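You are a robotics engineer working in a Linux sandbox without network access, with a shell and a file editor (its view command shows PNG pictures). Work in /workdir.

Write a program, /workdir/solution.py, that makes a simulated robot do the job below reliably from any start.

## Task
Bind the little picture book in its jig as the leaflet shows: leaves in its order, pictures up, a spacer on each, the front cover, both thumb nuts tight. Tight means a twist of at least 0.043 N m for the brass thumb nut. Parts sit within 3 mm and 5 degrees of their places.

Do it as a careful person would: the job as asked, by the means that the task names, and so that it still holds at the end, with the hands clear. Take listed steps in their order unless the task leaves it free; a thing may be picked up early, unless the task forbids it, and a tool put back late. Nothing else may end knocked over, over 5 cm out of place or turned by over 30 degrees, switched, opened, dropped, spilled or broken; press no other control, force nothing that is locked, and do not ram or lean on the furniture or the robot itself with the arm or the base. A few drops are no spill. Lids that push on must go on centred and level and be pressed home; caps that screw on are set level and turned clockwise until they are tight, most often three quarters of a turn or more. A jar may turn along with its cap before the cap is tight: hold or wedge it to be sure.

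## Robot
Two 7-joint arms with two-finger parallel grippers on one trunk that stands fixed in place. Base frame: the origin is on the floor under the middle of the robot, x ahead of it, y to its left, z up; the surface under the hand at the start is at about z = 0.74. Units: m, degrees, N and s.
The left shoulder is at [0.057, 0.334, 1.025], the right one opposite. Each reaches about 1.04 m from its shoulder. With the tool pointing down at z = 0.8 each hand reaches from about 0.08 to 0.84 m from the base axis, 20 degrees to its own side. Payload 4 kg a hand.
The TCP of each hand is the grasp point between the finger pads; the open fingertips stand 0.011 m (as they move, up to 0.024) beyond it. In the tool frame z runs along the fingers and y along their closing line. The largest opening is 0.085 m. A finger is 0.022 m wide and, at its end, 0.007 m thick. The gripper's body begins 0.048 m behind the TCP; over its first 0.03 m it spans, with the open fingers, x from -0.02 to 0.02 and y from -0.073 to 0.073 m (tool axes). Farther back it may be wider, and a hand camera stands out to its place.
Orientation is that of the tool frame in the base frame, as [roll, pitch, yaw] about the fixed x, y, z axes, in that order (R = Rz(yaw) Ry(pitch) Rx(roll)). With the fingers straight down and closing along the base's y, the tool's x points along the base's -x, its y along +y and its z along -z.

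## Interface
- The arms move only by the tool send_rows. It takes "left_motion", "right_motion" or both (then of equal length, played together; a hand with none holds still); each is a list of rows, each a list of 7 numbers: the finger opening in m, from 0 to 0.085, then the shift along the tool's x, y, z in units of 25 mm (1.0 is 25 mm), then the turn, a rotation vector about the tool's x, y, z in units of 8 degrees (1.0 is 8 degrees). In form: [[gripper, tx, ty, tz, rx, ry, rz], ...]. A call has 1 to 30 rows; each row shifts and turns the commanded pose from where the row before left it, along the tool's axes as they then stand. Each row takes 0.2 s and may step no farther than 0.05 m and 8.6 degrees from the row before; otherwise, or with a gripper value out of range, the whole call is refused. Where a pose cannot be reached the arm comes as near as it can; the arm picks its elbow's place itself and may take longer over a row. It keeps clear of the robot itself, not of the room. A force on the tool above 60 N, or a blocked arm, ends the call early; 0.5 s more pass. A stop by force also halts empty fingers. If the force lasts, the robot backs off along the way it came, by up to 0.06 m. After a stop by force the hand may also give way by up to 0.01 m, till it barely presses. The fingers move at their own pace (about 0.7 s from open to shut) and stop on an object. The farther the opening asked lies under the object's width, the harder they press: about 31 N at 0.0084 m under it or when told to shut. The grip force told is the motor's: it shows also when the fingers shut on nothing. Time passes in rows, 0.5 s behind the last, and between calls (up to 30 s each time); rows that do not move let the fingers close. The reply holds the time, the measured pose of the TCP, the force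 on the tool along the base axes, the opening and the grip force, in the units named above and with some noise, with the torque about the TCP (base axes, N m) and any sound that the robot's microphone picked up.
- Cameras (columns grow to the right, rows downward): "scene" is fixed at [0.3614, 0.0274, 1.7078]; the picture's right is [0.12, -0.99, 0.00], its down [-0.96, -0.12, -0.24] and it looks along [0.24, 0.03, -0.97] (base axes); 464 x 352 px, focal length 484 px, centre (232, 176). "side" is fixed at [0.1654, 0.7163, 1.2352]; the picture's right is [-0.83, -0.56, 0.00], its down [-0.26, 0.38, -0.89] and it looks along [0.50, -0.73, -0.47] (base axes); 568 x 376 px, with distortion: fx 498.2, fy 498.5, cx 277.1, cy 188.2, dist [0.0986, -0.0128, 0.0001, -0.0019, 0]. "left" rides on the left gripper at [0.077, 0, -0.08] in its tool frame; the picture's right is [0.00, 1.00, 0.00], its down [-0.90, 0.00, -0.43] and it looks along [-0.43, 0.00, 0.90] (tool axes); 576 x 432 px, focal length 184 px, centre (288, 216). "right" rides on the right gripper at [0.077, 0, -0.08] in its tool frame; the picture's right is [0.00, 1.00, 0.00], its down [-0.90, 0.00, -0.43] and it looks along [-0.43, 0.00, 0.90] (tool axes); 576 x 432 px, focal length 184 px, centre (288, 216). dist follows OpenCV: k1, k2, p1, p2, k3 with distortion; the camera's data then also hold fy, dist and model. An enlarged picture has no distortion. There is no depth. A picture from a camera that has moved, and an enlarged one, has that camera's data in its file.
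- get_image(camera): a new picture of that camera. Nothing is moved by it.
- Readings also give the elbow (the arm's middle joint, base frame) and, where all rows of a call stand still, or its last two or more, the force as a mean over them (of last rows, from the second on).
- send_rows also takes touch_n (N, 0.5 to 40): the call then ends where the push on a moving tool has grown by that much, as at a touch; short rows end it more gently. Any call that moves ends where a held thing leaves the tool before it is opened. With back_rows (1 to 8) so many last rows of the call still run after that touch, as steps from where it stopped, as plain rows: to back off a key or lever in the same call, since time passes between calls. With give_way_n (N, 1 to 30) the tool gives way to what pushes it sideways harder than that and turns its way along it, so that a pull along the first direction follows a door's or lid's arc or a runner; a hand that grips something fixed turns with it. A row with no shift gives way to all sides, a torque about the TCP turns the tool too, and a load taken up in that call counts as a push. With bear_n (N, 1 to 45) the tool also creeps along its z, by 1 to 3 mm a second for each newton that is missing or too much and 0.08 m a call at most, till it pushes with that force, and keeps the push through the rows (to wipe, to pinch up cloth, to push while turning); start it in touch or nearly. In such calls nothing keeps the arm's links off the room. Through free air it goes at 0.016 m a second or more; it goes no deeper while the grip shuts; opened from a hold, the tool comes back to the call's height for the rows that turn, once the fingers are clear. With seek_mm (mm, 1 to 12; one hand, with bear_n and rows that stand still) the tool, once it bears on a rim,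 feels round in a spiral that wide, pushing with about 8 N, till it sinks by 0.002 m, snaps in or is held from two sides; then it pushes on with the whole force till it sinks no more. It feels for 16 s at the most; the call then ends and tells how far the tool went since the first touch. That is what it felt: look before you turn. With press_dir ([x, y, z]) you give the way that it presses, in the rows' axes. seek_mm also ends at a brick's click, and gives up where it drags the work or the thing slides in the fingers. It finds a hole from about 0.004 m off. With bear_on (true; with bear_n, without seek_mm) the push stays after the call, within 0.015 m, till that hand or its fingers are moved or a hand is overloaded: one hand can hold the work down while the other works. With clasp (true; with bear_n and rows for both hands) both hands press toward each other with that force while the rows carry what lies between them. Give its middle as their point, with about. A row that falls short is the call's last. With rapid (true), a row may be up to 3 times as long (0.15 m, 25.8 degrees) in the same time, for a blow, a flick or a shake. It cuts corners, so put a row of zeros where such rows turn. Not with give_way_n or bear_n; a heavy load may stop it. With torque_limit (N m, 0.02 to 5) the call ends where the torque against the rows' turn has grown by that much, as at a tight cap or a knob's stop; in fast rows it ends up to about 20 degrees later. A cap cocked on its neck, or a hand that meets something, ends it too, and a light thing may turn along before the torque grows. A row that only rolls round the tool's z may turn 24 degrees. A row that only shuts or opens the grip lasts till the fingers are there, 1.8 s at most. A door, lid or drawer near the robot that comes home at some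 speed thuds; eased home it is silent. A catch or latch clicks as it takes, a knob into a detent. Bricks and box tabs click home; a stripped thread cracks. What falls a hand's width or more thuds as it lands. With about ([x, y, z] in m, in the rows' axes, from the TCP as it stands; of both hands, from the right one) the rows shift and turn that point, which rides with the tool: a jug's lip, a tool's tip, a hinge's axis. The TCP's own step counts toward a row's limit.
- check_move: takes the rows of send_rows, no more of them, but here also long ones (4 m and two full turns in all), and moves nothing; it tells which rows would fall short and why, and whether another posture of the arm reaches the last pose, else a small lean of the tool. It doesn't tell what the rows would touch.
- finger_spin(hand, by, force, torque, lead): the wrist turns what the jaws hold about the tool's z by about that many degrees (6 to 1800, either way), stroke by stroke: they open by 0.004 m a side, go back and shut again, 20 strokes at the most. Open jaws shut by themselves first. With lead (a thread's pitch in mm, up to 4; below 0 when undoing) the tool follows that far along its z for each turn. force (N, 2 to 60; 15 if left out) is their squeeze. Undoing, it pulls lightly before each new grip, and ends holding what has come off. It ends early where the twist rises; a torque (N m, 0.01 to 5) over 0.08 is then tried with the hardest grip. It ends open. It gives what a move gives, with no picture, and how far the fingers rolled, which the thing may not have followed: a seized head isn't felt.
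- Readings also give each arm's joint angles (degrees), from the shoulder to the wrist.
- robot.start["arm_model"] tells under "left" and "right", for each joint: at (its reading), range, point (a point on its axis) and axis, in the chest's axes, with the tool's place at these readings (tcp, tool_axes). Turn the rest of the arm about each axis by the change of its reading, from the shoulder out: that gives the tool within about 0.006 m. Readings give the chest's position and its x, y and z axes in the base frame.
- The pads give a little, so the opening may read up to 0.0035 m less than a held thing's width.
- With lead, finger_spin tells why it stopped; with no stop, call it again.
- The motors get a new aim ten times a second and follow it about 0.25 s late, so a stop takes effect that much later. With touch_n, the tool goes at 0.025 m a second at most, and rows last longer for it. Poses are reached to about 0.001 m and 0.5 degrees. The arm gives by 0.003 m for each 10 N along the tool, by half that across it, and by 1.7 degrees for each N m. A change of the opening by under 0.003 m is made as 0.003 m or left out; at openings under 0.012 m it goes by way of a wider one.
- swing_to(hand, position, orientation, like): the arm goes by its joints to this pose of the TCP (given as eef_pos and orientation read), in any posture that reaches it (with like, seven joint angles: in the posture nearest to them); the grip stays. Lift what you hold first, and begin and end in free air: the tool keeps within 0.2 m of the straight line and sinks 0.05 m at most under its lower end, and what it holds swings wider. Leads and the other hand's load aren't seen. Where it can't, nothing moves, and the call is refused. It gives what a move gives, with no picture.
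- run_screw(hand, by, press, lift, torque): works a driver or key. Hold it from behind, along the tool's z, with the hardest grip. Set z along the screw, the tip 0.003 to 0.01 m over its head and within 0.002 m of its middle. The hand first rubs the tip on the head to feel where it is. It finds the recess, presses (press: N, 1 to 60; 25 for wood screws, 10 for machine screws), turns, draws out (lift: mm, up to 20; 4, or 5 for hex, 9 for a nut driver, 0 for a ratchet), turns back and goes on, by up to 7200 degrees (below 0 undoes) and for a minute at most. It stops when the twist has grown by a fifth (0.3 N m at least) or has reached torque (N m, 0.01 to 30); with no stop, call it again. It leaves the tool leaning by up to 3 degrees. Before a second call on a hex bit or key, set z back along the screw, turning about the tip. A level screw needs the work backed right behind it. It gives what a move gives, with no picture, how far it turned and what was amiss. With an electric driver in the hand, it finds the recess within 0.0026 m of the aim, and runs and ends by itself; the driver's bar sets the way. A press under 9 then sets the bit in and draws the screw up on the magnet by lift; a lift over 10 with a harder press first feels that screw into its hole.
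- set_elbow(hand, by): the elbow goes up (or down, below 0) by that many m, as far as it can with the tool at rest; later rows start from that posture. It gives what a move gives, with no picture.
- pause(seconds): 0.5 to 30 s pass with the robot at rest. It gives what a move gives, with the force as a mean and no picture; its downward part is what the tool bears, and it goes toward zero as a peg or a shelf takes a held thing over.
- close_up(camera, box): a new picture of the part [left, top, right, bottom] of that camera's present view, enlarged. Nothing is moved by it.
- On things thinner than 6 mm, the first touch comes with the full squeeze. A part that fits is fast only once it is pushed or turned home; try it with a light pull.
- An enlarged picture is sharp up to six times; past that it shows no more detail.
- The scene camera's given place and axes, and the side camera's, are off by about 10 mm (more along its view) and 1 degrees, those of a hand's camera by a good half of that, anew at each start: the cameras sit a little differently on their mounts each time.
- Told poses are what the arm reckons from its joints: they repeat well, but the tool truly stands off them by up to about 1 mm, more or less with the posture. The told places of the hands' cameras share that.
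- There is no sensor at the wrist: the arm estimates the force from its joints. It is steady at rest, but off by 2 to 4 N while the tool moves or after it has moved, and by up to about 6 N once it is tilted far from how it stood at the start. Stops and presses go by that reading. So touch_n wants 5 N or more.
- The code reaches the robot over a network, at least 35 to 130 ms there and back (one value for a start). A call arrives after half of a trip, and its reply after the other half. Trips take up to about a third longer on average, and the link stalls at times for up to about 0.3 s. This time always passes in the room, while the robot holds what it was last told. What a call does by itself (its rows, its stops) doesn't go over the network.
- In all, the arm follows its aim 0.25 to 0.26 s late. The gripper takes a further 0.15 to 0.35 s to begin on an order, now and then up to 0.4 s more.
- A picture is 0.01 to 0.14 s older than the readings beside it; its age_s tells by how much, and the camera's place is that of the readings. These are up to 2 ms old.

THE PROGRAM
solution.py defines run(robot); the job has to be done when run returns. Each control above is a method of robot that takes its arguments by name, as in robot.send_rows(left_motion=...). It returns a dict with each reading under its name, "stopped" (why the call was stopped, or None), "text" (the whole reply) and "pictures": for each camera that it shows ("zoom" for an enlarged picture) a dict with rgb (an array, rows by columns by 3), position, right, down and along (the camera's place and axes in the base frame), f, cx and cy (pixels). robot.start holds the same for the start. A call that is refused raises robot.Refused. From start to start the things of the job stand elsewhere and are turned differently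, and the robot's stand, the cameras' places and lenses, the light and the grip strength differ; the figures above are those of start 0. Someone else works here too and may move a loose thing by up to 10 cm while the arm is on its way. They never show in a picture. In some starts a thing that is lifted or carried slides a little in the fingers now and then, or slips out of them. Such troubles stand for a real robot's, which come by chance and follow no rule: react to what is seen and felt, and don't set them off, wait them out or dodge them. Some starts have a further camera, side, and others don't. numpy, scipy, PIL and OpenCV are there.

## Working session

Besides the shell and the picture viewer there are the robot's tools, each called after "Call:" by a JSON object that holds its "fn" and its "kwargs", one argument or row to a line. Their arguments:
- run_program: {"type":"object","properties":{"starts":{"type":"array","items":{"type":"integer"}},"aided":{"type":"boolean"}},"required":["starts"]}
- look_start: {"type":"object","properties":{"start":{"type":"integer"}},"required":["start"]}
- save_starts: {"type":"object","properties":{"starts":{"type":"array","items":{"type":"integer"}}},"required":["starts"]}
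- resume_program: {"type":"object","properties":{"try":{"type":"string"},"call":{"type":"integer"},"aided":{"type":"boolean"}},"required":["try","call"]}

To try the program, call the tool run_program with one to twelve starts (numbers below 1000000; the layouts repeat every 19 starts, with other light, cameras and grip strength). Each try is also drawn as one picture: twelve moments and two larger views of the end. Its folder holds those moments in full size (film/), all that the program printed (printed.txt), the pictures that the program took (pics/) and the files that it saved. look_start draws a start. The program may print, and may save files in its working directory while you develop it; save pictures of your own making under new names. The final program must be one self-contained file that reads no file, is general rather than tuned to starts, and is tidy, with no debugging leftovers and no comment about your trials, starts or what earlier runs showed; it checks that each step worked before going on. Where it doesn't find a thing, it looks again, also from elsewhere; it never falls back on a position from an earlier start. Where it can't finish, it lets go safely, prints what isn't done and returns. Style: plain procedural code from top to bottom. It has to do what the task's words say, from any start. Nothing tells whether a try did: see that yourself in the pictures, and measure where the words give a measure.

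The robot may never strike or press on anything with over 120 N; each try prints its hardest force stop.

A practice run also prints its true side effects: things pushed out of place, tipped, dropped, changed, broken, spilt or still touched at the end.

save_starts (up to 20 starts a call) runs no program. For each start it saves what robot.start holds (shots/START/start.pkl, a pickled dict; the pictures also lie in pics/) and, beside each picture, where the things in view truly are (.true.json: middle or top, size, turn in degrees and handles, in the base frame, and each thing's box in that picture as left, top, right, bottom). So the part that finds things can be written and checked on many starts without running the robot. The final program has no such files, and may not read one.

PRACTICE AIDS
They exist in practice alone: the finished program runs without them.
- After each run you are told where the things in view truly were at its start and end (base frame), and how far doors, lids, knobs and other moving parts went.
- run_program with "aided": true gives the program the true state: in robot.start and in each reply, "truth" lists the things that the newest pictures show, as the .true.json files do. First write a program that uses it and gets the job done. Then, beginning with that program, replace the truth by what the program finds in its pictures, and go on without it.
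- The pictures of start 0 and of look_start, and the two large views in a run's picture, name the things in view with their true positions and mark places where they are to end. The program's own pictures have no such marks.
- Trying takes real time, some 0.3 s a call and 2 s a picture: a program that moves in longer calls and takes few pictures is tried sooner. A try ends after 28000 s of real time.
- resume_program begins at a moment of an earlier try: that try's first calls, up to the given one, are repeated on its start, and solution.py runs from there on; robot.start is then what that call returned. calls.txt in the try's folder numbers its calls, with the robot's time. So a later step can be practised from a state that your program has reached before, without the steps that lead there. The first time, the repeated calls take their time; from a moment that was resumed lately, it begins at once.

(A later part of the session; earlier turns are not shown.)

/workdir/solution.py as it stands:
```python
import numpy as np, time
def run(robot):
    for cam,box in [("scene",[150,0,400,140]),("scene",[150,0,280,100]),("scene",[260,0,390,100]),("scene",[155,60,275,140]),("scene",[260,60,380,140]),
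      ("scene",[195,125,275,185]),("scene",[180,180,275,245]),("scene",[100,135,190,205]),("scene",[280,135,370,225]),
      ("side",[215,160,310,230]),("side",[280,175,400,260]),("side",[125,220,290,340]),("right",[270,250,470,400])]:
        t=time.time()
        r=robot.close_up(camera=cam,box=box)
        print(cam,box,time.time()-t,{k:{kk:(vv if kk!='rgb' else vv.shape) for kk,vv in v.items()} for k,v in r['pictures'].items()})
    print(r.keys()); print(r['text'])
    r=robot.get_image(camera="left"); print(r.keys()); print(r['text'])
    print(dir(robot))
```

Call:
{"fn": "run_program", "kwargs": {
  "starts": [0],
  "aided": true
}}

```text
start 0: the program ran to its end; ended at 1 s after 14 calls; force stops 0; side effects: none; picture: runs/002_start0/film.png
truly, at the start (base frame, m): blue picture leaf middle [0.604, 0.179, 0.756], turned 2.0 degrees; card spacer middle [0.52, 0.11, 0.755], turned -76.0 degrees; pink picture leaf middle [0.637, -0.179, 0.756], turned -3.0 degrees; card spacer middle [0.531, 0.068, 0.755], turned -76.0 degrees; green picture leaf middle [0.598, 0.339, 0.756], turned 2.0 degrees; card spacer middle [0.542, 0.025, 0.755], turned -76.0 degrees; yellow picture leaf middle [0.601, 0.259, 0.756], turned 2.0 degrees; card spacer middle [0.553, -0.018, 0.755], turned -76.0 degrees; front cover middle [0.642, -0.099, 0.756], turned -3.0 degrees; brass thumb nut middle [0.553, -0.082, 0.746], turned 14.0 degrees; brass thumb nut middle [0.483, -0.136, 0.746], turned 113.0 degrees; long leaf rest middle [0.601, 0.259, 0.747], turned -88.0 degrees; blue pen barrel middle [0.518, -0.373, 0.794], turned -90.0 degrees; red pen barrel middle [0.56, -0.373, 0.794], turned -90.0 degrees; blue tape gun middle [0.479, 0.539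, 0.769], turned 10.0 degrees; purple pen barrel middle [0.602, -0.373, 0.794], turned -90.0 degrees
truly, at the end (base frame, m): blue picture leaf middle [0.604, 0.179, 0.756], turned 2.0 degrees; card spacer middle [0.52, 0.11, 0.755], turned -76.0 degrees; pink picture leaf middle [0.637, -0.179, 0.756], turned -3.0 degrees; card spacer middle [0.531, 0.068, 0.755], turned -76.0 degrees; green picture leaf middle [0.598, 0.339, 0.756], turned 2.0 degrees; card spacer middle [0.542, 0.025, 0.755], turned -76.0 degrees; yellow picture leaf middle [0.601, 0.259, 0.756], turned 2.0 degrees; card spacer middle [0.553, -0.018, 0.755], turned -76.0 degrees; front cover middle [0.642, -0.099, 0.756], turned -3.0 degrees; brass thumb nut middle [0.553, -0.082, 0.746], turned 14.0 degrees; brass thumb nut middle [0.483, -0.136, 0.746], turned 113.0 degrees; long leaf rest middle [0.601, 0.259, 0.747], turned -88.0 degrees; blue pen barrel middle [0.518, -0.373, 0.794], turned -90.0 degrees; red pen barrel middle [0.56, -0.373, 0.794], turned -90.0 degrees; blue tape gun middle [0.479, 0.539, 0.769], turned 10.0 degrees; purple pen barrel middle [0.602, -0.373, 0.794], turned -90.0 degrees
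274, 1.7078]), 'right': array([ 0.1217, -0.9926,  0.    ]), 'down': array([-0.9628, -0.1181, -0.2433]), 'along': array([ 0.2415,  0.0296, -0.97  ]), 'f': 2431.6, 'cx': 669.5, 'cy': 206.2, 'age_s': 0.029, 'rgb': (352, 464, 3)}}
scene [280, 135, 370, 225] 0.2818875312805176 {'zoom': {'position': array([0.3614, 0.0274, 1.7078]), 'right': array([ 0.1217, -0.9926,  0.    ]), 'down': array([-0.9628, -0.1181, -0.2433]), 'along': array([ 0.2415,  0.0296, -0.97  ]), 'f': 1891.2, 'cx': -131.7, 'cy': 160.4, 'age_s': 0.043, 'rgb': (352, 464, 3)}}
side [215, 160, 310, 230] 0.4361841678619385 {'zoom': {'position': array([0.1654, 0.7163, 1.2352]), 'right': array([-0.8258, -0.5639,  0.    ]), 'down': array([-0.2622,  0.384 , -0.8853]), 'along': array([ 0.4993, -0.7311, -0.465 ]), 'f': 2683.0, 'cx': 362.0, 'cy': 151.8, 'age_s': 0.048, 'rgb': (377, 568, 3)}}
side [280, 175, 400, 260] 0.3862769603729248 {'zoom': {'position': array([0.1654, 0.7163, 1.2352]), 'right': array([-0.8258, -0.5639,  0.    ]), 'down': array([-0.2622,  0.384 , -0.8853]), 'along': array([ 0.4993, -0.7311, -0.465 ]), 'f': 2212.6, 'cx': 5.8, 'cy': 58.5, 'age_s': 0.051, 'rgb': (377, 568, 3)}}
side [125, 220, 290, 340] 0.4420356750488281 {'zoom': {'position': array([0.1654, 0.7163, 1.2352]), 'right': array([-0.8258, -0.5639,  0.    ]), 'down': array([-0.2622,  0.384 , -0.8853]), 'along': array([ 0.4993, -0.7311, -0.465 ]), 'f': 1577.7, 'cx': 501.8, 'cy': -99.8, 'age_s': 0.031, 'rgb': (377, 568, 3)}}
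right [270, 250, 470, 400] 0.44161009788513184 {'zoom': {'position': array([ 0.4351, -0.1852,  1.1147]), 'right': array([-5.0e-04,  1.0e+00,  1.2e-03]), 'down': array([ 9.021e-01, -1.000e-04,  4.317e-01]), 'along': array([ 0.4317,  0.0013, -0.9021]), 'f': 528.8, 'cx': 51.8, 'cy': -97.9, 'age_s': 0.025, 'rgb': (432, 576, 3)}}
dict_keys(['stopped', 'text', '2.88 times; it has an f, cx and cy of its own', 'truth', 'pictures'])
2.88 times; it has an f, cx and cy of its own
dict_keys(['stopped', 'text', 'taken', 'truth', 'pictures'])
taken
['Refused', '__class__', '__copy__', '__deepcopy__', '__delattr__', '__dict__', '__dir__', '__doc__', '__eq__', '__firstlineno__', '__format__', '__ge__', '__getattr__', '__getattribute__', '__getstate__', '__gt__', '__hash__', '__init__', '__init_subclass__', '__le__', '__lt__', '__module__', '__ne__', '__new__', '__reduce__', '__reduce_ex__', '__repr__', '__setattr__', '__sizeof__', '__static_attributes__', '__str__', '__subclasshook__', '__weakref__', '_answer', '_n', 'start']
```

```bash
cd /workdir; ls runs/002_start0 runs/002_start0/*/; cat runs/002_start0/calls.txt | head -20; cat > mont.py <<'EOF'
import sys,cv2,numpy as np
def mont(files,out,cols=3,w=None):
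    ims=[cv2.imread(f) if isinstance(f,str) else f for f in files]
    W=max(i.shape[1] for i in ims);H=max(i.shape[0] for i in ims)
    rows=(len(ims)+cols-1)//cols
    g=np.zeros((rows*H,cols*W,3),np.uint8)
    for k,i in enumerate(ims):
        r,c=divmod(k,cols); g[r*H:r*H+i.shape[0],c*W:c*W+i.shape[1]]=i
        if isinstance(files[k],str): cv2.putText(g,files[k].split('/')[-1][:-4],(c*W+4,r*H+14),0,.5,(0,255,255),1)
    if w: g=cv2.resize(g,(w,int(g.shape[0]*w/g.shape[1])),interpolation=cv2.INTER_AREA)
    cv2.imwrite(out,g)
if __name__=='__main__':
    mont(sys.argv[3:],sys.argv[1],int(sys.argv[2]))
EOF
python3 mont.py v/a.png 3 $(ls runs/002_start0/pics/*zoom*.png | head -9);python3 mont.py v/b.png 2 $(ls runs/002_start0/pics/*zoom*.png | tail -4)
```

```text
runs/002_start0:
calls.txt
film
film.png
pics
printed.txt
solution.py

runs/002_start0/film/:
00_0s.png
01_0s.png
02_0s.png
03_0s.png
04_0s.png
05_0s.png
06_1s.png
07_1s.png
08_1s.png
09_1s.png
10_1s.png
11_1s.png

runs/002_start0/pics/:
000_left.json
000_left.png
000_right.json
000_right.png
000_scene.json
000_scene.png
000_side.json
000_side.png
001_zoom.json
001_zoom.png
002_zoom.json
002_zoom.png
003_zoom.json
003_zoom.png
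004_zoom.json
004_zoom.png
005_zoom.json
005_zoom.png
006_zoom.json
006_zoom.png
007_zoom.json
007_zoom.png
008_zoom.json
008_zoom.png
009_zoom.json
009_zoom.png
010_zoom.json
010_zoom.png
011_zoom.json
011_zoom.png
012_zoom.json
012_zoom.png
013_zoom.json
013_zoom.png
014_left.json
014_left.png
1 0.1 s close_up
2 0.1 s close_up
3 0.2 s close_up
4 0.3 s close_up
5 0.3 s close_up
6 0.4 s close_up
7 0.5 s close_up
8 0.5 s close_up
9 0.6 s close_up
10 0.7 s close_up
11 0.7 s close_up
12 0.8 s close_up
13 0.9 s close_up
14 1.0 s get_image
```

View /workdir/v/a.png

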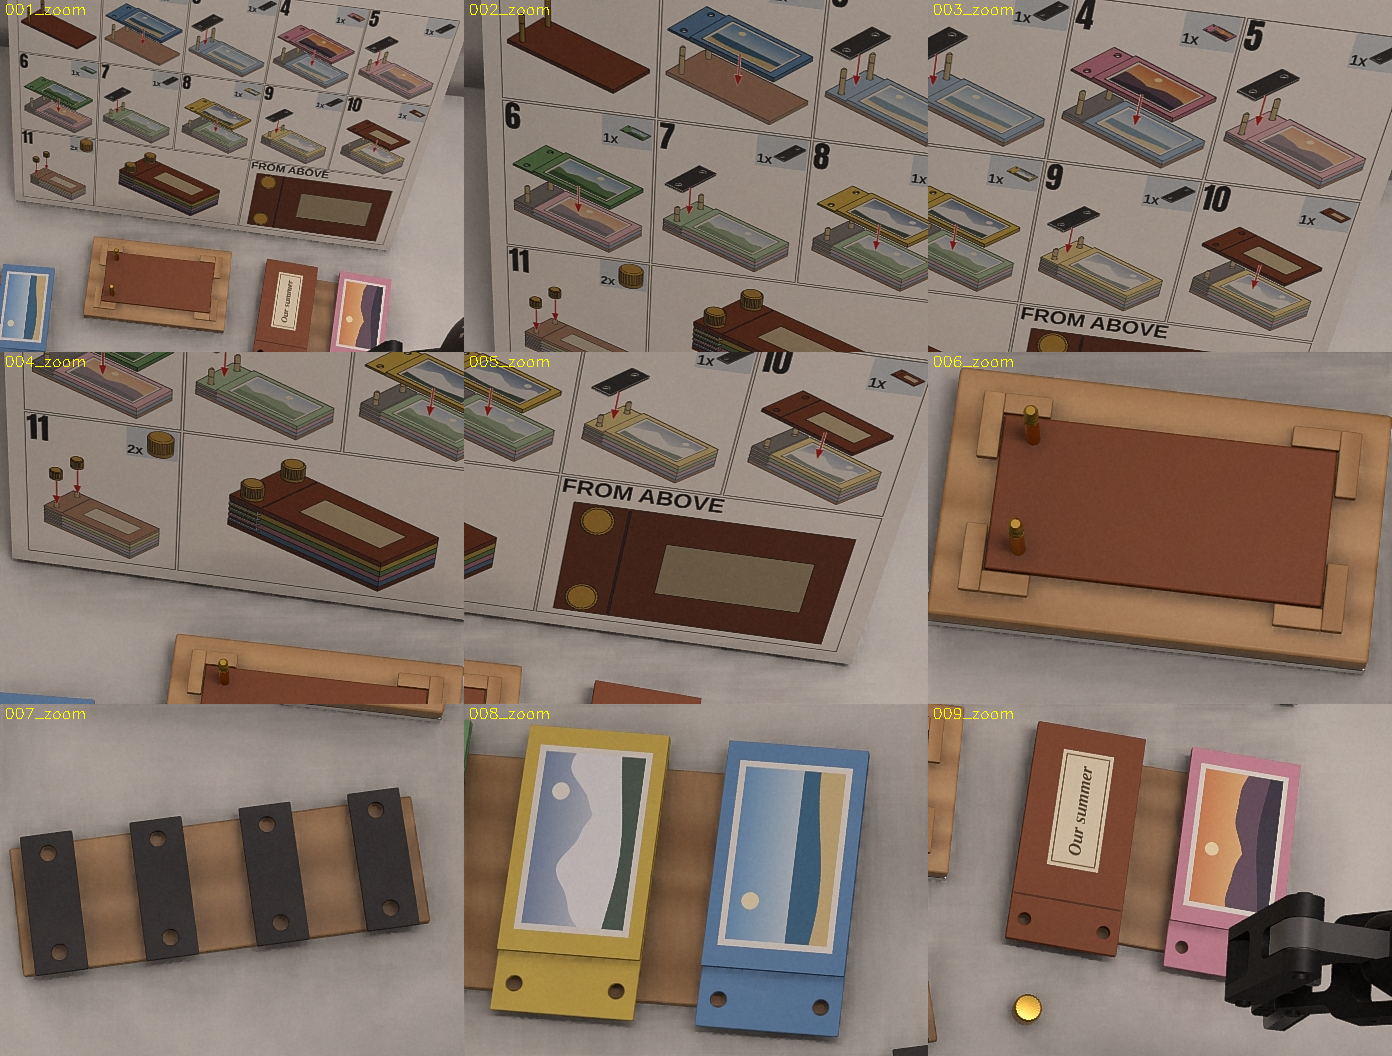

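View /workdir/v/b.png

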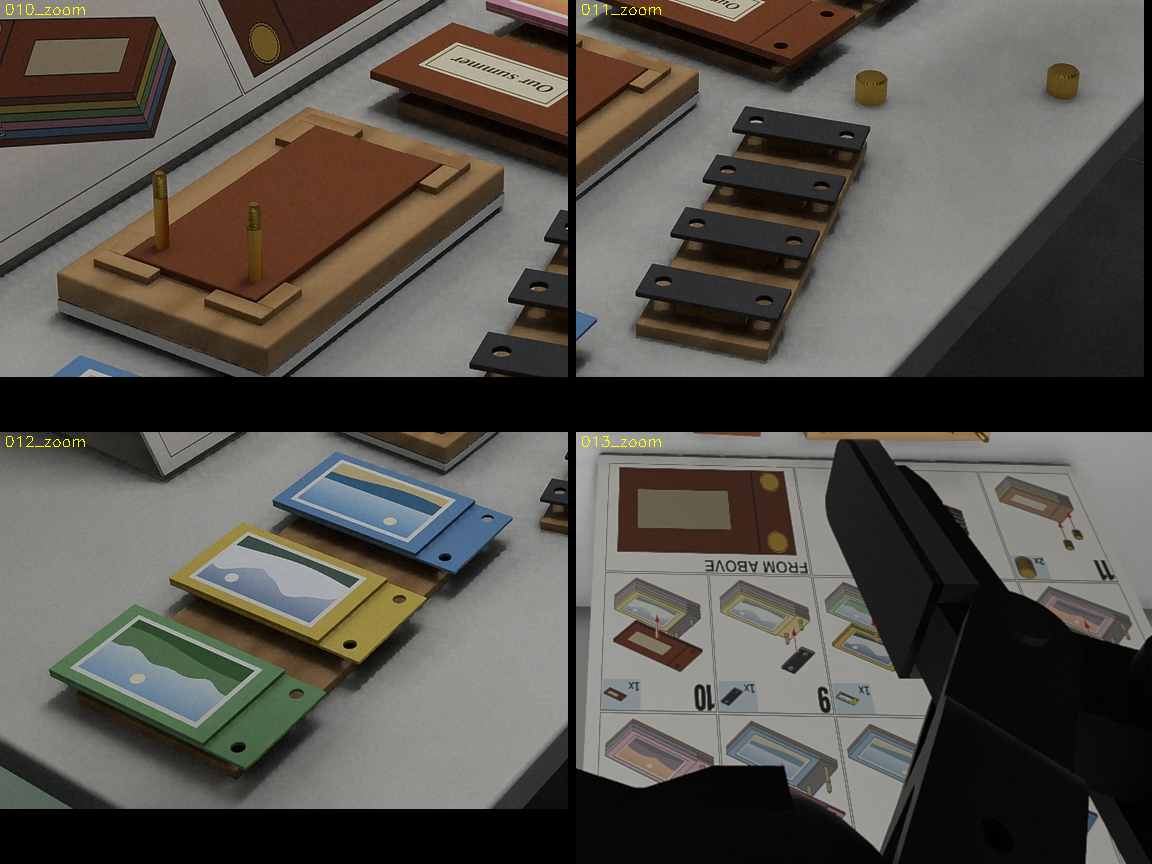

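```bash
cd /workdir; python3 -c "
import json,glob
seen={}
for i in range(19):
  for f in glob.glob(f'shots/{i}/pics/*.true.json'):
    for x in json.load(open(f))['things']:
        seen.setdefault(x['name'],[]).append((i,x))
for n,v in seen.items():
    x=v[0][1]; print(n,len(v),{k:x[k] for k in x if k!='box'}, set(tuple(a[1]['size']) for a in v) if any(k in n for k in ['leaf','cover','nut','spacer','jig']) else '')
print(sorted(set((i,tuple(x['centre']),x['yaw']) for i,x in seen['back cover'])))
print(sorted(set((i,tuple(x['centre']),x['yaw']) for i,x in seen['binding jig'])))
import pickle
for i in range(19):
    s=pickle.load(open(f'shots/{i}/start.pkl','rb'))
    print(i,s['chest position'],s['chest axes'][0],s['left_orientation'],s['right_orientation'],s['left_joint angles'],s['right_joint angles'],s['pictures']['left']['f'],s['pictures']['right']['f'],s['pictures']['left']['rgb'].shape, [c for c in s['pictures'] if 'dist' in s['pictures'][c]])
"
```

```text
blue picture leaf 76 {'name': 'blue picture leaf', 'centre': [0.604, 0.179, 0.756], 'size': [0.116, 0.056, 0.005], 'yaw': 2.0, 'tilt': 0, 'foot_top_z': [0.754, 0.758]} {(0.116, 0.056, 0.005)}
card spacer 304 {'name': 'card spacer', 'centre': [0.52, 0.11, 0.755], 'size': [0.021, 0.056, 0.002], 'yaw': -76.0, 'tilt': 0, 'foot_top_z': [0.754, 0.756]} {(0.021, 0.056, 0.002)}
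pink picture leaf 76 {'name': 'pink picture leaf', 'centre': [0.637, -0.179, 0.756], 'size': [0.116, 0.056, 0.005], 'yaw': -3.0, 'tilt': 0, 'foot_top_z': [0.754, 0.758]} {(0.116, 0.056, 0.005)}
green picture leaf 76 {'name': 'green picture leaf', 'centre': [0.598, 0.339, 0.756], 'size': [0.116, 0.056, 0.005], 'yaw': 2.0, 'tilt': 0, 'foot_top_z': [0.754, 0.758]} {(0.116, 0.056, 0.005)}
yellow picture leaf 76 {'name': 'yellow picture leaf', 'centre': [0.601, 0.259, 0.756], 'size': [0.116, 0.056, 0.005], 'yaw': 2.0, 'tilt': 0, 'foot_top_z': [0.754, 0.758]} {(0.116, 0.056, 0.005)}
front cover 76 {'name': 'front cover', 'centre': [0.642, -0.099, 0.756], 'size': [0.116, 0.056, 0.004], 'yaw': -3.0, 'tilt': 0, 'foot_top_z': [0.754, 0.758]} {(0.116, 0.056, 0.004)}
brass thumb nut 152 {'name': 'brass thumb nut', 'centre': [0.553, -0.082, 0.746], 'size': [0.014, 0.013, 0.012], 'yaw': 14.0, 'tilt': 0, 'foot_top_z': [0.74, 0.752]} {(0.014, 0.013, 0.012)}
long leaf rest 56 {'name': 'long leaf rest', 'centre': [0.601, 0.259, 0.747], 'size': [0.208, 0.096, 0.014], 'yaw': -88.0, 'tilt': 0, 'foot_top_z': [0.74, 0.754]} {(0.208, 0.096, 0.014)}
blue pen barrel 44 {'name': 'blue pen barrel', 'centre': [0.518, -0.373, 0.794], 'size': [0.016, 0.018, 0.098], 'yaw': -90.0, 'tilt': 0, 'foot_top_z': [0.745, 0.843]} 
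red pen barrel 44 {'name': 'red pen barrel', 'centre': [0.56, -0.373, 0.794], 'size': [0.016, 0.018, 0.098], 'yaw': -90.0, 'tilt': 0, 'foot_top_z': [0.745, 0.843]} 
blue tape gun 12 {'name': 'blue tape gun', 'centre': [0.479, 0.539, 0.769], 'size': [0.307, 0.125, 0.058], 'yaw': 10.0, 'tilt': 0, 'foot_top_z': [0.74, 0.798], 'handles': [[0.39, 0.506, 0.769]]} 
purple pen barrel 20 {'name': 'purple pen barrel', 'centre': [0.602, -0.373, 0.794], 'size': [0.016, 0.018, 0.098], 'yaw': -90.0, 'tilt': 0, 'foot_top_z': [0.745, 0.843]} 
spacer rest 52 {'name': 'spacer rest', 'centre': [0.456, 0.13, 0.747], 'size': [0.164, 0.052, 0.014], 'yaw': -83.0, 'tilt': 0, 'foot_top_z': [0.74, 0.754]} {(0.164, 0.052, 0.014)}
back cover 40 {'name': 'back cover', 'centre': [0.61, 0.09, 0.775], 'size': [0.116, 0.056, 0.033], 'yaw': -90.0, 'tilt': 0, 'foot_top_z': [0.758, 0.791]} {(0.116, 0.056, 0.033)}
binding jig 28 {'name': 'binding jig', 'centre': [0.61, 0.09, 0.751], 'size': [0.152, 0.09, 0.021], 'yaw': -90.0, 'tilt': 0, 'foot_top_z': [0.74, 0.761]} {(0.152, 0.09, 0.021)}
red pen refill 16 {'name': 'red pen refill', 'centre': [0.518, -0.469, 0.806], 'size': [0.006, 0.006, 0.123], 'yaw': -90.0, 'tilt': 0, 'foot_top_z': [0.745, 0.868]} 
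short leaf rest 60 {'name': 'short leaf rest', 'centre': [0.653, -0.173, 0.747], 'size': [0.128, 0.096, 0.014], 'yaw': -86.0, 'tilt': 0, 'foot_top_z': [0.74, 0.754]} {(0.128, 0.096, 0.014)}
black pen refill 4 {'name': 'black pen refill', 'centre': [0.56, -0.519, 0.806], 'size': [0.006, 0.006, 0.123], 'yaw': -90.0, 'tilt': 0, 'foot_top_z': [0.745, 0.868]} 
black pen barrel 4 {'name': 'black pen barrel', 'centre': [0.594, -0.423, 0.794], 'size': [0.016, 0.018, 0.098], 'yaw': -90.0, 'tilt': 0, 'foot_top_z': [0.745, 0.843]} 
[(1, (0.61, 0.09, 0.775), -90.0), (6, (0.61, 0.04, 0.775), -90.0), (7, (0.61, -0.06, 0.775), -90.0), (8, (0.61, -0.01, 0.775), -90.0), (12, (0.66, -0.11, 0.775), -90.0), (13, (0.61, 0.04, 0.775), -90.0), (14, (0.61, -0.01, 0.775), -90.0), (16, (0.61, -0.01, 0.775), -90.0), (17, (0.61, -0.01, 0.775), -90.0), (18, (0.61, 0.04, 0.775), -90.0)]
[(1, (0.61, 0.09, 0.751), -90.0), (6, (0.61, 0.04, 0.751), -90.0), (7, (0.61, -0.06, 0.751), -90.0), (12, (0.66, -0.11, 0.751), -90.0), (13, (0.61, 0.04, 0.751), -90.0), (14, (0.61, -0.01, 0.751), -90.0), (17, (0.61, -0.01, 0.751), -90.0)]
0 [0.0001, 0.0001, 1.0249] [1.0, 0.0004, 0.0] [-180.0, 0.1, -179.9] [180.0, 0.1, -180.0] [-39.2, 46.6, -79.3, 82.2, 45.6, 87.6, 142.0] [-9.4, 30.0, -45.9, 77.4, 21.4, 81.3, 144.2] 183.6 183.6 (432, 576, 3) ['side']
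1 [0.0001, 0.0001, 1.025] [1.0, 0.0004, 0.0] [-180.0, -0.1, -179.9] [-179.9, -0.1, -179.9] [-41.3, 46.1, -82.1, 81.4, 45.5, 90.4, 143.0] [36.2, 15.8, -8.3, 81.0, 2.3, 83.5, 135.7] 183.6 183.6 (432, 576, 3) ['side']
2 [0.0001, -0.0, 1.0248] [1.0, 0.0004, 0.0] [-180.0, 0.1, 180.0] [-180.0, 0.1, 179.9] [-5.5, 26.7, -37.0, 76.4, 15.9, 81.9, 149.2] [-25.6, 31.1, -60.3, 87.9, 27.5, 77.0, 142.4] 183.6 183.6 (432, 576, 3) ['side']
3 [-0.0001, -0.0001, 1.0249] [1.0, 0.0004, 0.0] [-179.9, 0.0, -179.9] [-180.0, 0.1, -180.0] [3.3, 18.4, -31.2, 86.9, 9.6, 77.3, 144.6] [-42.0, 38.5, -84.6, 91.5, 38.5, 85.4, 135.2] 183.6 183.6 (432, 576, 3) ['side']
4 [-0.0, -0.0001, 1.0248] [1.0, 0.0004, 0.0] [180.0, -0.1, -179.8] [180.0, 0.0, -180.0] [14.3, 21.6, -24.2, 78.8, 8.8, 81.5, 141.6] [-44.6, 32.4, -83.2, 85.9, 32.2, 89.8, 142.5] 183.6 183.6 (432, 576, 3) ['side']
5 [-0.0001, 0.0002, 1.0248] [1.0, 0.0, 0.0] [-180.0, 0.2, 180.0] [-180.0, 0.0, 180.0] [-13.6, 26.9, -46.4, 78.1, 19.4, 82.9, 148.1] [-14.3, 15.1, -46.4, 87.9, 11.0, 81.7, 147.3] 183.6 183.6 (432, 576, 3) ['side']
6 [0.0002, -0.0, 1.0248] [1.0, 0.0004, 0.0] [-180.0, 0.0, 180.0] [179.9, 0.0, 180.0] [-16.0, 27.5, -44.7, 88.4, 19.9, 72.3, 148.5] [1.6, 34.2, -39.3, 73.0, 21.1, 79.9, 140.5] 183.6 183.6 (432, 576, 3) ['side']
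7 [0.0002, 0.0, 1.025] [1.0, 0.0004, 0.0] [-179.9, -0.1, -179.9] [180.0, -0.1, -180.0] [-1.3, 15.4, -32.7, 86.4, 8.2, 80.7, 148.2] [-19.3, 29.8, -52.8, 85.6, 24.0, 76.5, 144.4] 183.6 183.6 (432, 576, 3) ['side']
8 [-0.0001, -0.0, 1.0249] [1.0, 0.0004, 0.0] [180.0, 0.0, 180.0] [179.9, 0.1, -179.9] [-8.6, 32.2, -48.3, 76.5, 23.7, 81.5, 141.3] [-10.6, 31.8, -47.0, 82.4, 23.4, 75.7, 142.3] 183.6 183.6 (432, 576, 3) ['side']
9 [-0.0003, 0.0, 1.0246] [1.0, 0.0004, 0.0] [-180.0, 0.0, -179.9] [-180.0, 0.1, -179.9] [-34.4, 27.0, -82.8, 87.7, 26.8, 88.8, 131.7] [-19.6, 29.8, -53.2, 85.9, 24.2, 76.4, 144.4] 183.6 183.6 (432, 576, 3) ['side']
10 [0.0, 0.0002, 1.0248] [1.0, 0.0004, 0.0] [-180.0, 0.0, -179.9] [180.0, 0.1, -179.9] [-1.8, 34.2, -43.5, 73.8, 23.1, 80.7, 139.7] [-16.0, 30.6, -49.8, 86.3, 23.9, 74.1, 143.7] 183.6 183.6 (432, 576, 3) ['side']
11 [-0.0, 0.0, 1.0247] [1.0, 0.0, 0.0] [180.0, 0.0, -180.0] [-180.0, 0.0, -180.0] [-35.2, 27.2, -83.5, 88.7, 27.0, 88.2, 131.6] [-13.1, 33.3, -51.4, 83.4, 26.3, 75.9, 140.0] 183.6 183.6 (432, 576, 3) ['side']
12 [-0.0, 0.0, 1.0247] [1.0, 0.0004, 0.0] [180.0, 0.0, -179.9] [-180.0, 0.0, 180.0] [8.6, 22.6, -32.2, 80.6, 12.0, 80.2, 139.1] [-20.7, 31.0, -55.5, 86.5, 25.9, 76.2, 142.8] 183.6 183.6 (432, 576, 3) ['side']
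13 [-0.0003, 0.0001, 1.0248] [1.0, 0.0, 0.0] [-179.8, -0.1, -179.9] [180.0, 0.0, 180.0] [138.2, -46.4, 82.5, 90.2, 46.0, 95.2, 126.3] [7.1, 35.4, -34.4, 70.4, 19.4, 79.7, 140.1] 183.6 183.6 (432, 576, 3) ['side']
14 [-0.0001, -0.0, 1.0248] [1.0, 0.0, 0.0] [-180.0, -0.1, 179.9] [-180.0, 0.1, -179.9] [0.9, 10.4, -22.9, 90.1, 4.0, 80.4, 155.9] [-8.7, 30.6, -46.8, 75.7, 22.0, 82.7, 143.4] 183.6 183.6 (432, 576, 3) ['side']
15 [-0.0002, -0.0001, 1.0248] [1.0, 0.0004, 0.0] [179.9, 0.1, 179.9] [-179.9, 0.0, -180.0] [-8.7, 31.1, -43.4, 83.4, 21.8, 74.1, 143.5] [-32.7, 35.0, -70.5, 91.2, 33.6, 78.0, 138.1] 183.6 183.6 (432, 576, 3) ['side']
16 [0.0002, -0.0001, 1.0247] [1.0, 0.0, 0.0] [-180.0, 0.0, 180.0] [180.0, 0.0, 180.0] [-16.0, 18.6, -53.8, 84.9, 15.0, 84.0, 142.0] [-2.8, 18.5, -38.4, 87.2, 11.6, 78.3, 143.5] 183.6 183.6 (432, 576, 3) ['side']
17 [0.0, -0.0, 1.0248] [1.0, 0.0004, 0.0] [-179.9, 0.0, 179.9] [180.0, -0.1, 180.0] [-6.4, 16.4, -40.5, 84.8, 10.6, 82.7, 145.8] [0.0, 19.7, -38.2, 82.2, 12.1, 82.3, 141.8] 183.6 183.6 (432, 576, 3) ['side']
18 [-0.0001, -0.0001, 1.0248] [1.0, 0.0, 0.0] [179.9, 0.0, -179.9] [180.0, 0.0, -180.0] [135.3, -42.3, 79.8, 84.4, 42.6, 101.1, 130.9] [13.4, 20.9, -25.6, 74.2, 8.9, 86.8, 141.9] 183.6 183.6 (432, 576, 3) ['side']
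```

Call:
{"fn": "look_start", "kwargs": {
  "start": 13
}}

```text
time_s: 0.0
left_eef_pos: [0.4729, 0.2672, 1.0437]
left_orientation: [-179.8, -0.1, -179.9]
left_ft_force: [0.0, 0.0, 0.0]
left_torque: [0.0, 0.0, 0.0]
left_grip_width: 0.0852
left_gripper_force: 0.1
left_joint angles: [138.2, -46.4, 82.5, 90.2, 46.0, 95.2, 126.3]
left_elbow: [0.2909, 0.5222, 1.319]
right_eef_pos: [0.5337, -0.1031, 1.0065]
right_orientation: [180.0, 0.0, 180.0]
right_ft_force: [0.0, 0.0, 0.0]
right_torque: [0.0, 0.0, 0.0]
right_grip_width: 0.0852
right_gripper_force: 0.0
right_joint angles: [7.1, 35.4, -34.4, 70.4, 19.4, 79.7, 140.1]
right_elbow: [0.3001, -0.3071, 1.37]
chest position: [-0.0003, 0.0001, 1.0248]
chest axes: [[1.0, 0.0, 0.0], [0.0, 1.0, 0.0], [0.0, 0.0, 1.0]]
pictures: runs/003_start13/pics/000_scene.png, runs/003_start13/pics/000_right.png, runs/003_start13/pics/000_left.png, runs/003_start13/pics/000_side.png
```

```bash
cd /workdir; python3 mont.py v/a.png 2 runs/003_start13/pics/000_side.png runs/003_start13/pics/000_scene.png shots/10/pics/000_side.png shots/3/pics/000_side.png shots/15/pics/000_side.png shots/9/pics/000_side.png
```

```text
(no output)
```

View /workdir/v/a.png

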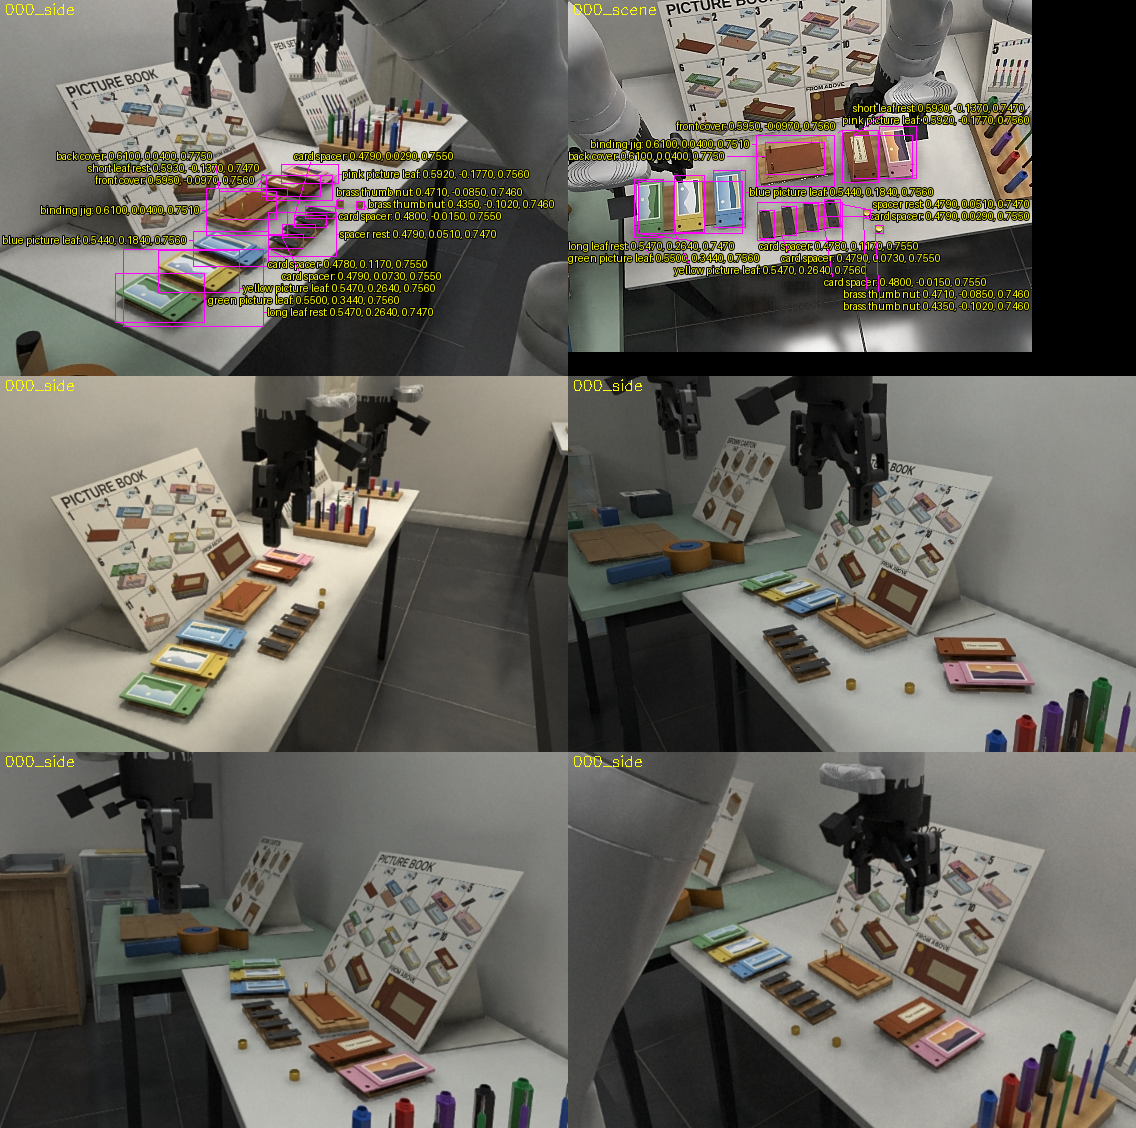

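```bash
cd /workdir; cat > ortho0.py <<'EOF'
import pickle,numpy as np,cv2,json
def project(p,P):
    d=P-p['position']; z=d@p['along']
    return np.stack([p['cx']+p['f']*(d@p['right'])/z,p['cy']+p['f']*(d@p['down'])/z],-1)
ims=[]
for i in range(19):
    s=pickle.load(open(f'shots/{i}/start.pkl','rb'))
    p=s['pictures']['scene']
    xs=0.9-np.arange(260)*0.002; ys=0.45-np.arange(450)*0.002
    P=np.stack(list(np.meshgrid(xs,ys,indexing='ij'))+[np.full((260,450),.76)],-1)
    uv=project(p,P).astype(np.float32)
    o=cv2.remap(p['rgb'],uv[...,0]-.5,uv[...,1]-.5,cv2.INTER_LINEAR)
    for x in (.61,.66,.71,.76): 
        r=int((0.9-x)/.002); o[r,::6]=(0,255,255)
    for y in (-.11,-.06,-.01,.04,.09): 
        c=int((0.45-y)/.002); o[::6,c]=(0,255,255)
    cv2.putText(o,str(i),(5,25),0,1,(255,255,0),2)
    ims.append(o[:,:,::-1].copy())
from mont import mont
mont(ims,'v/a.png',4)
EOF
python3 ortho0.py
```

```text
(no output)
```

View /workdir/v/a.png

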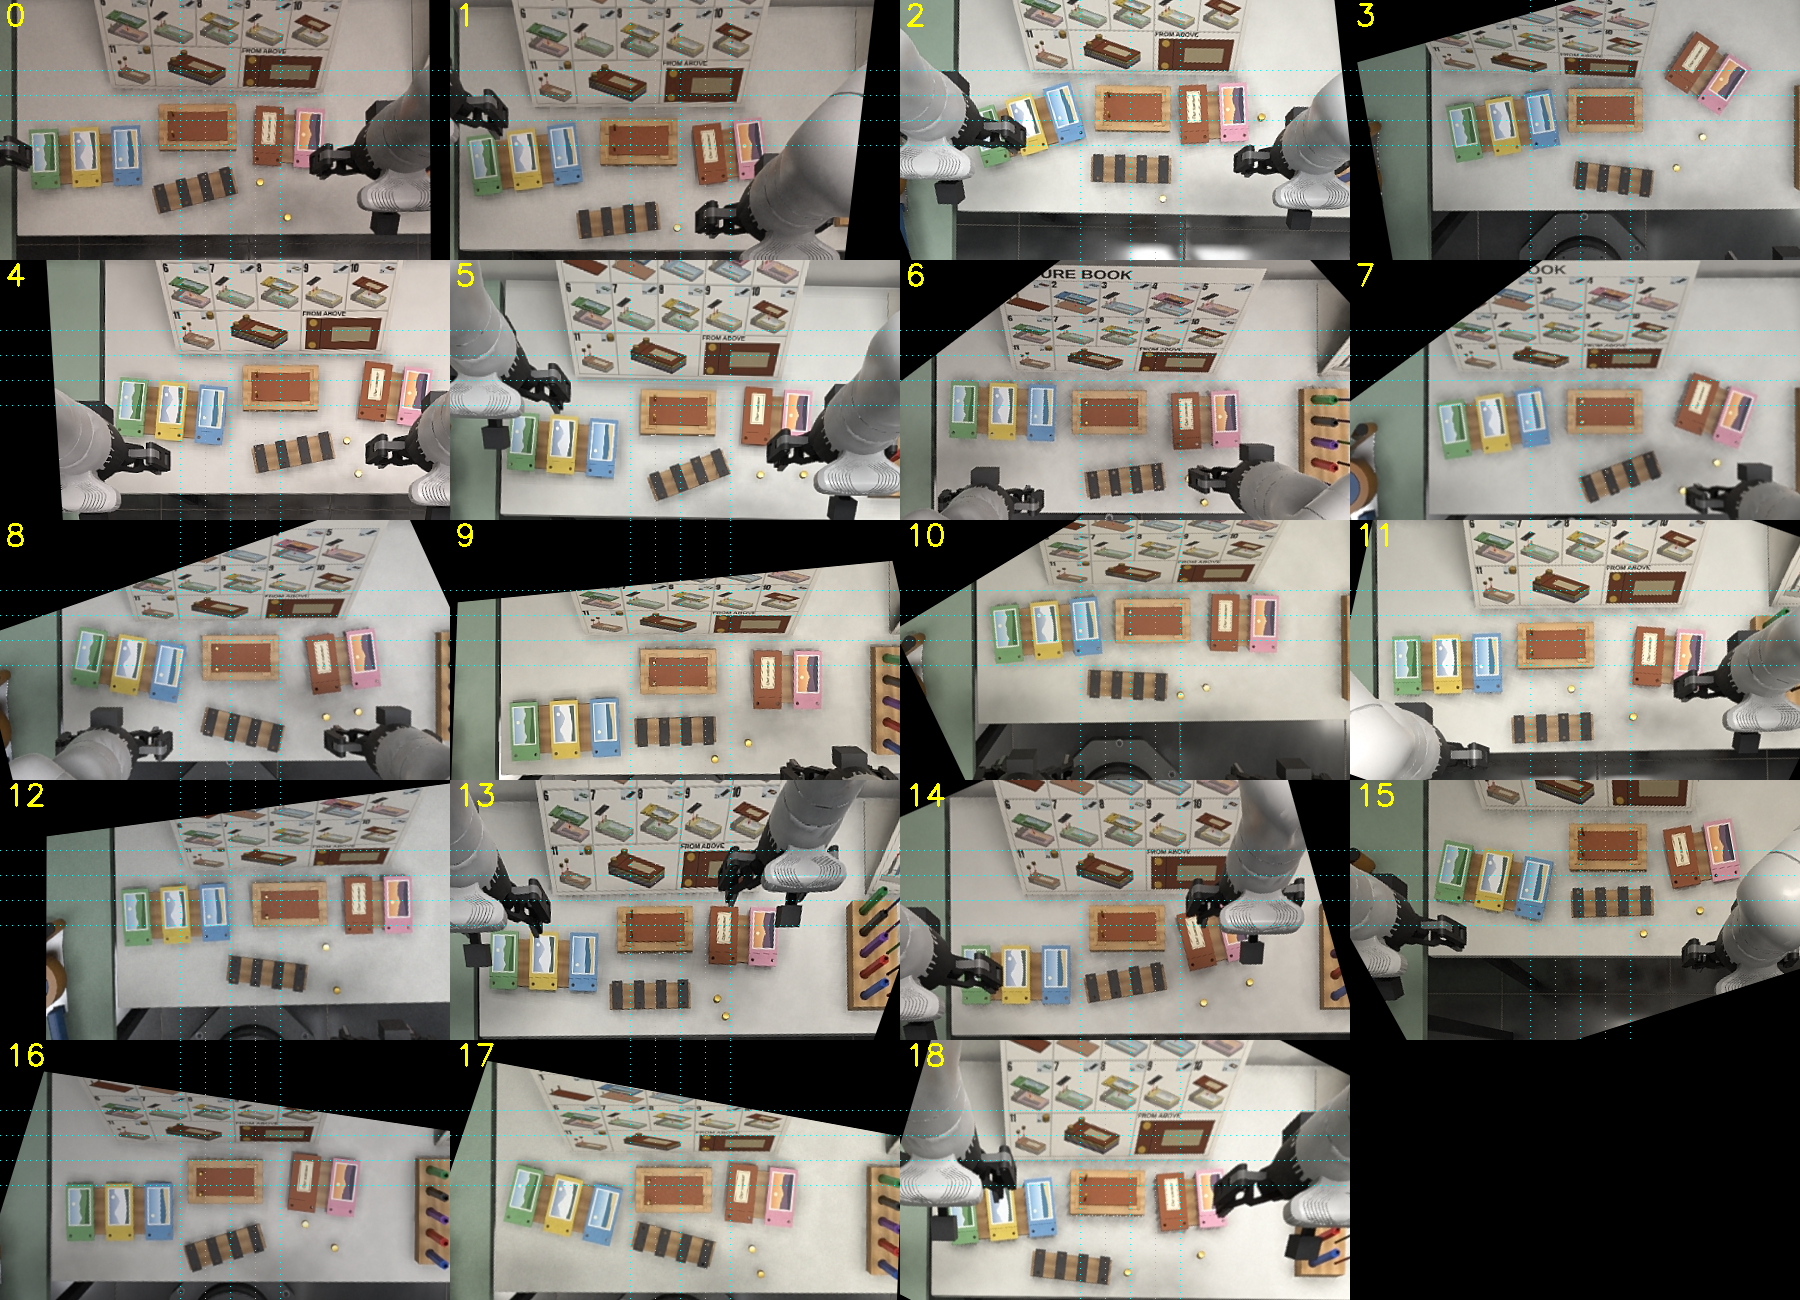

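```bash
cd /workdir; cat > lib0.py <<'EOF'
import numpy as np, cv2, time, pickle, os
from scipy.spatial.transform import Rotation as Rot
np.set_printoptions(precision=4,suppress=True,linewidth=200)
S={}
def rz(d): return Rot.from_euler('z',d,degrees=True).as_matrix()
def ry(d): return Rot.from_euler('y',d,degrees=True).as_matrix()
def rx(d): return Rot.from_euler('x',d,degrees=True).as_matrix()
def down(head,tilt=0.):
    "tool x points along heading head; tilt>0 leans the wrist toward tool +x"
    return rz(head)@rx(180)@ry(-tilt)
def init(robot):
    S['robot']=robot; S['r']=robot.start
    S['grip']={h:robot.start[h+'_grip_width'] for h in('left','right')}
    for h in S['grip']: S['grip'][h]=min(.085,S['grip'][h])
def note(r):
    if 'left_eef_pos' in r or 'right_eef_pos' in r: S['r']={**S['r'],**r}
    return r
def pose(h):
    r=S['r']; return np.array(r[h+'_eef_pos']),Rot.from_euler('xyz',r[h+'_orientation'],degrees=True).as_matrix()
def rows_to(p0,R0,p1,R1,g,step=.03,turn=8.,spin=0.,n=None):
    rv=Rot.from_matrix(R1@(rz(spin)@R0).T).as_rotvec()
    ang=np.degrees(np.linalg.norm(rv))+abs(spin)
    n=n or int(max(1,np.ceil(np.linalg.norm(p1-p0)/step),np.ceil(ang/turn)))
    rows=[];p,R=p0,R0
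    for k in range(1,n+1):
        s=k/n; q=p0+s*(p1-p0); Q=Rot.from_rotvec(s*rv).as_matrix()@rz(s*spin)@R0
        rows.append([g,*(R.T@(q-p)/.025),*(np.degrees(Rot.from_matrix(R.T@Q).as_rotvec())/8)])
        p,R=q,Q
    return [[float(x) for x in r] for r in rows]
def send(h,rows,**k):
    for i in range(0,len(rows),30):
        r=note(S['robot'].send_rows(**{h+'_motion':rows[i:i+30]},**k))
        if r['stopped']: break
    return r
def move(h,p,R=None,g=None,step=.03,spin=0.,tag='',**k):
    p0,R0=pose(h); R=R0 if R is None else R
    if g is not None: S['grip'][h]=g
    r=send(h,rows_to(p0,R0,np.array(p,float),R,S['grip'][h],step,spin=spin),**k)
    p1,R1=pose(h)
    print(tag,h,'t',r['time_s'],'err mm',(p1-p)*1e3,'deg',np.degrees(Rot.from_matrix(R1@R.T).as_rotvec()).round(2),'F',r[h+'_ft_force'],'w',r[h+'_grip_width'],r[h+'_gripper_force'],'q',r[h+'_joint angles'],r['stopped'])
    return r
def grip(h,g,n=1):
    S['grip'][h]=g
    r=send(h,[[g,0,0,0,0,0,0]]*n)
    print('grip',g,'t',r['time_s'],'w',r[h+'_grip_width'],r[h+'_gripper_force'],'F',r[h+'_ft_force'],r[h+'_eef_pos'],r['stopped'])
    return r
def project(p,P):
    d=np.asarray(P)-p['position']; z=d@p['along']
    return np.stack([p['cx']+p['f']*(d@p['right'])/z,p['cy']+p['f']*(d@p['down'])/z],-1)
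def img(c):
    r=S['robot'].get_image(camera=c); S['truth']=r.get('truth'); return r['pictures'][c]
def zoom_at(c,P,half,base=None):
    p=base or img(c); H,W=p['rgb'].shape[:2]
    u,v=project(p,P); z=(np.asarray(P)-p['position'])@p['along']; a=max(W/12,half*p['f']/z); b=a*H/W
    a=min(a,W/2);b=min(b,H/2);u=np.clip(u,a,W-a);v=np.clip(v,b,H-b)
    r=S['robot'].close_up(camera=c,box=[int(round(x)) for x in(u-a,v-b,u+a,v+b)]); S['truth']=r.get('truth')
    return r['pictures']['zoom']
def things(t,name):
    t=t['things'] if isinstance(t,dict) else t
    return [x for x in t if name in x['name']]
EOF
cat > e1.py <<'EOF'
def run(robot):
    init(robot); print(os.getcwd())
    T=robot.start['truth']
    b=things(T,'blue picture')[0]; c=np.array(b['centre']); hd=b['yaw']+180
    h='left'
    u=np.array([np.cos(np.radians(hd)),np.sin(np.radians(hd)),0])
    r=move(h,[.5,.25,.9],down(hd)); print(r['text']); print(list(r), list(r['pictures']))
    r=move(h,[.5,.25,.9],down(hd))
    r=move(h,[.5,.25,.9],down(hd))
    p0,R0=pose(h)
    for rows in (rows_to(p0,R0,np.array([.61,.1,.85]),down(90),.07,n=3),rows_to(p0,R0,np.array([.61,.1,.85]),down(90),.07,spin=270,n=6),rows_to(p0,R0,np.array([.8,-.1,.85]),down(180),.07,n=4)):
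        r=robot.check_move(left_motion=rows); print(r)
    # touch the table at several openings
    for g in (.085,.068,.056,.021,.0):
        move(h,[.46,.29,.78],down(180),g=g); grip(h,g)
        r=move(h,[.46,.29,.74],down(180),step=.002,touch_n=6); print(r['text'] if g==.085 else (r[h+'_eef_pos'],r['stopped']))
        r=note(robot.pause(seconds=.5)); print(r[h+'_eef_pos'],r[h+'_ft_force'])
        r=send(h,[[g,0,0,-.04,0,0,0]]); print(r[h+'_eef_pos'],r[h+'_ft_force'])
        move(h,[.46,.29,.78],down(180))
    g=c+u*.015
    move(h,[g[0],g[1],.83],down(hd),g=.068); img(h); zoom_at(h,c,.07)
    move(h,[g[0],g[1],.754-.003+.020],down(hd),step=.01); img(h);zoom_at('side',c,.07)
    grip(h,.053); grip(h,.053,3)
    zoom_at('side',c,.07); zoom_at(h,c+u*.047,.03)
    move(h,[g[0],g[1],.83],down(hd),step=.01); img(h); zoom_at(h,c+u*.047+[0,0,.059],.03); print(things(S['truth'],'blue picture'))
    move(h,[.55,.15,.85],down(90),spin=270); img(h);print(things(S['truth'],'blue picture'))
    move(h,[.61,.04+.015-.025,.795+.017],down(90)); img(h);print(things(S['truth'],'blue picture'))
    zoom_at(h,[.61,.075,.793],.035); zoom_at('side',[.61,.075,.793],.12);img('side');img('scene')
EOF
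cat lib0.py e1.py > solution.py
```

```text
(no output)
```

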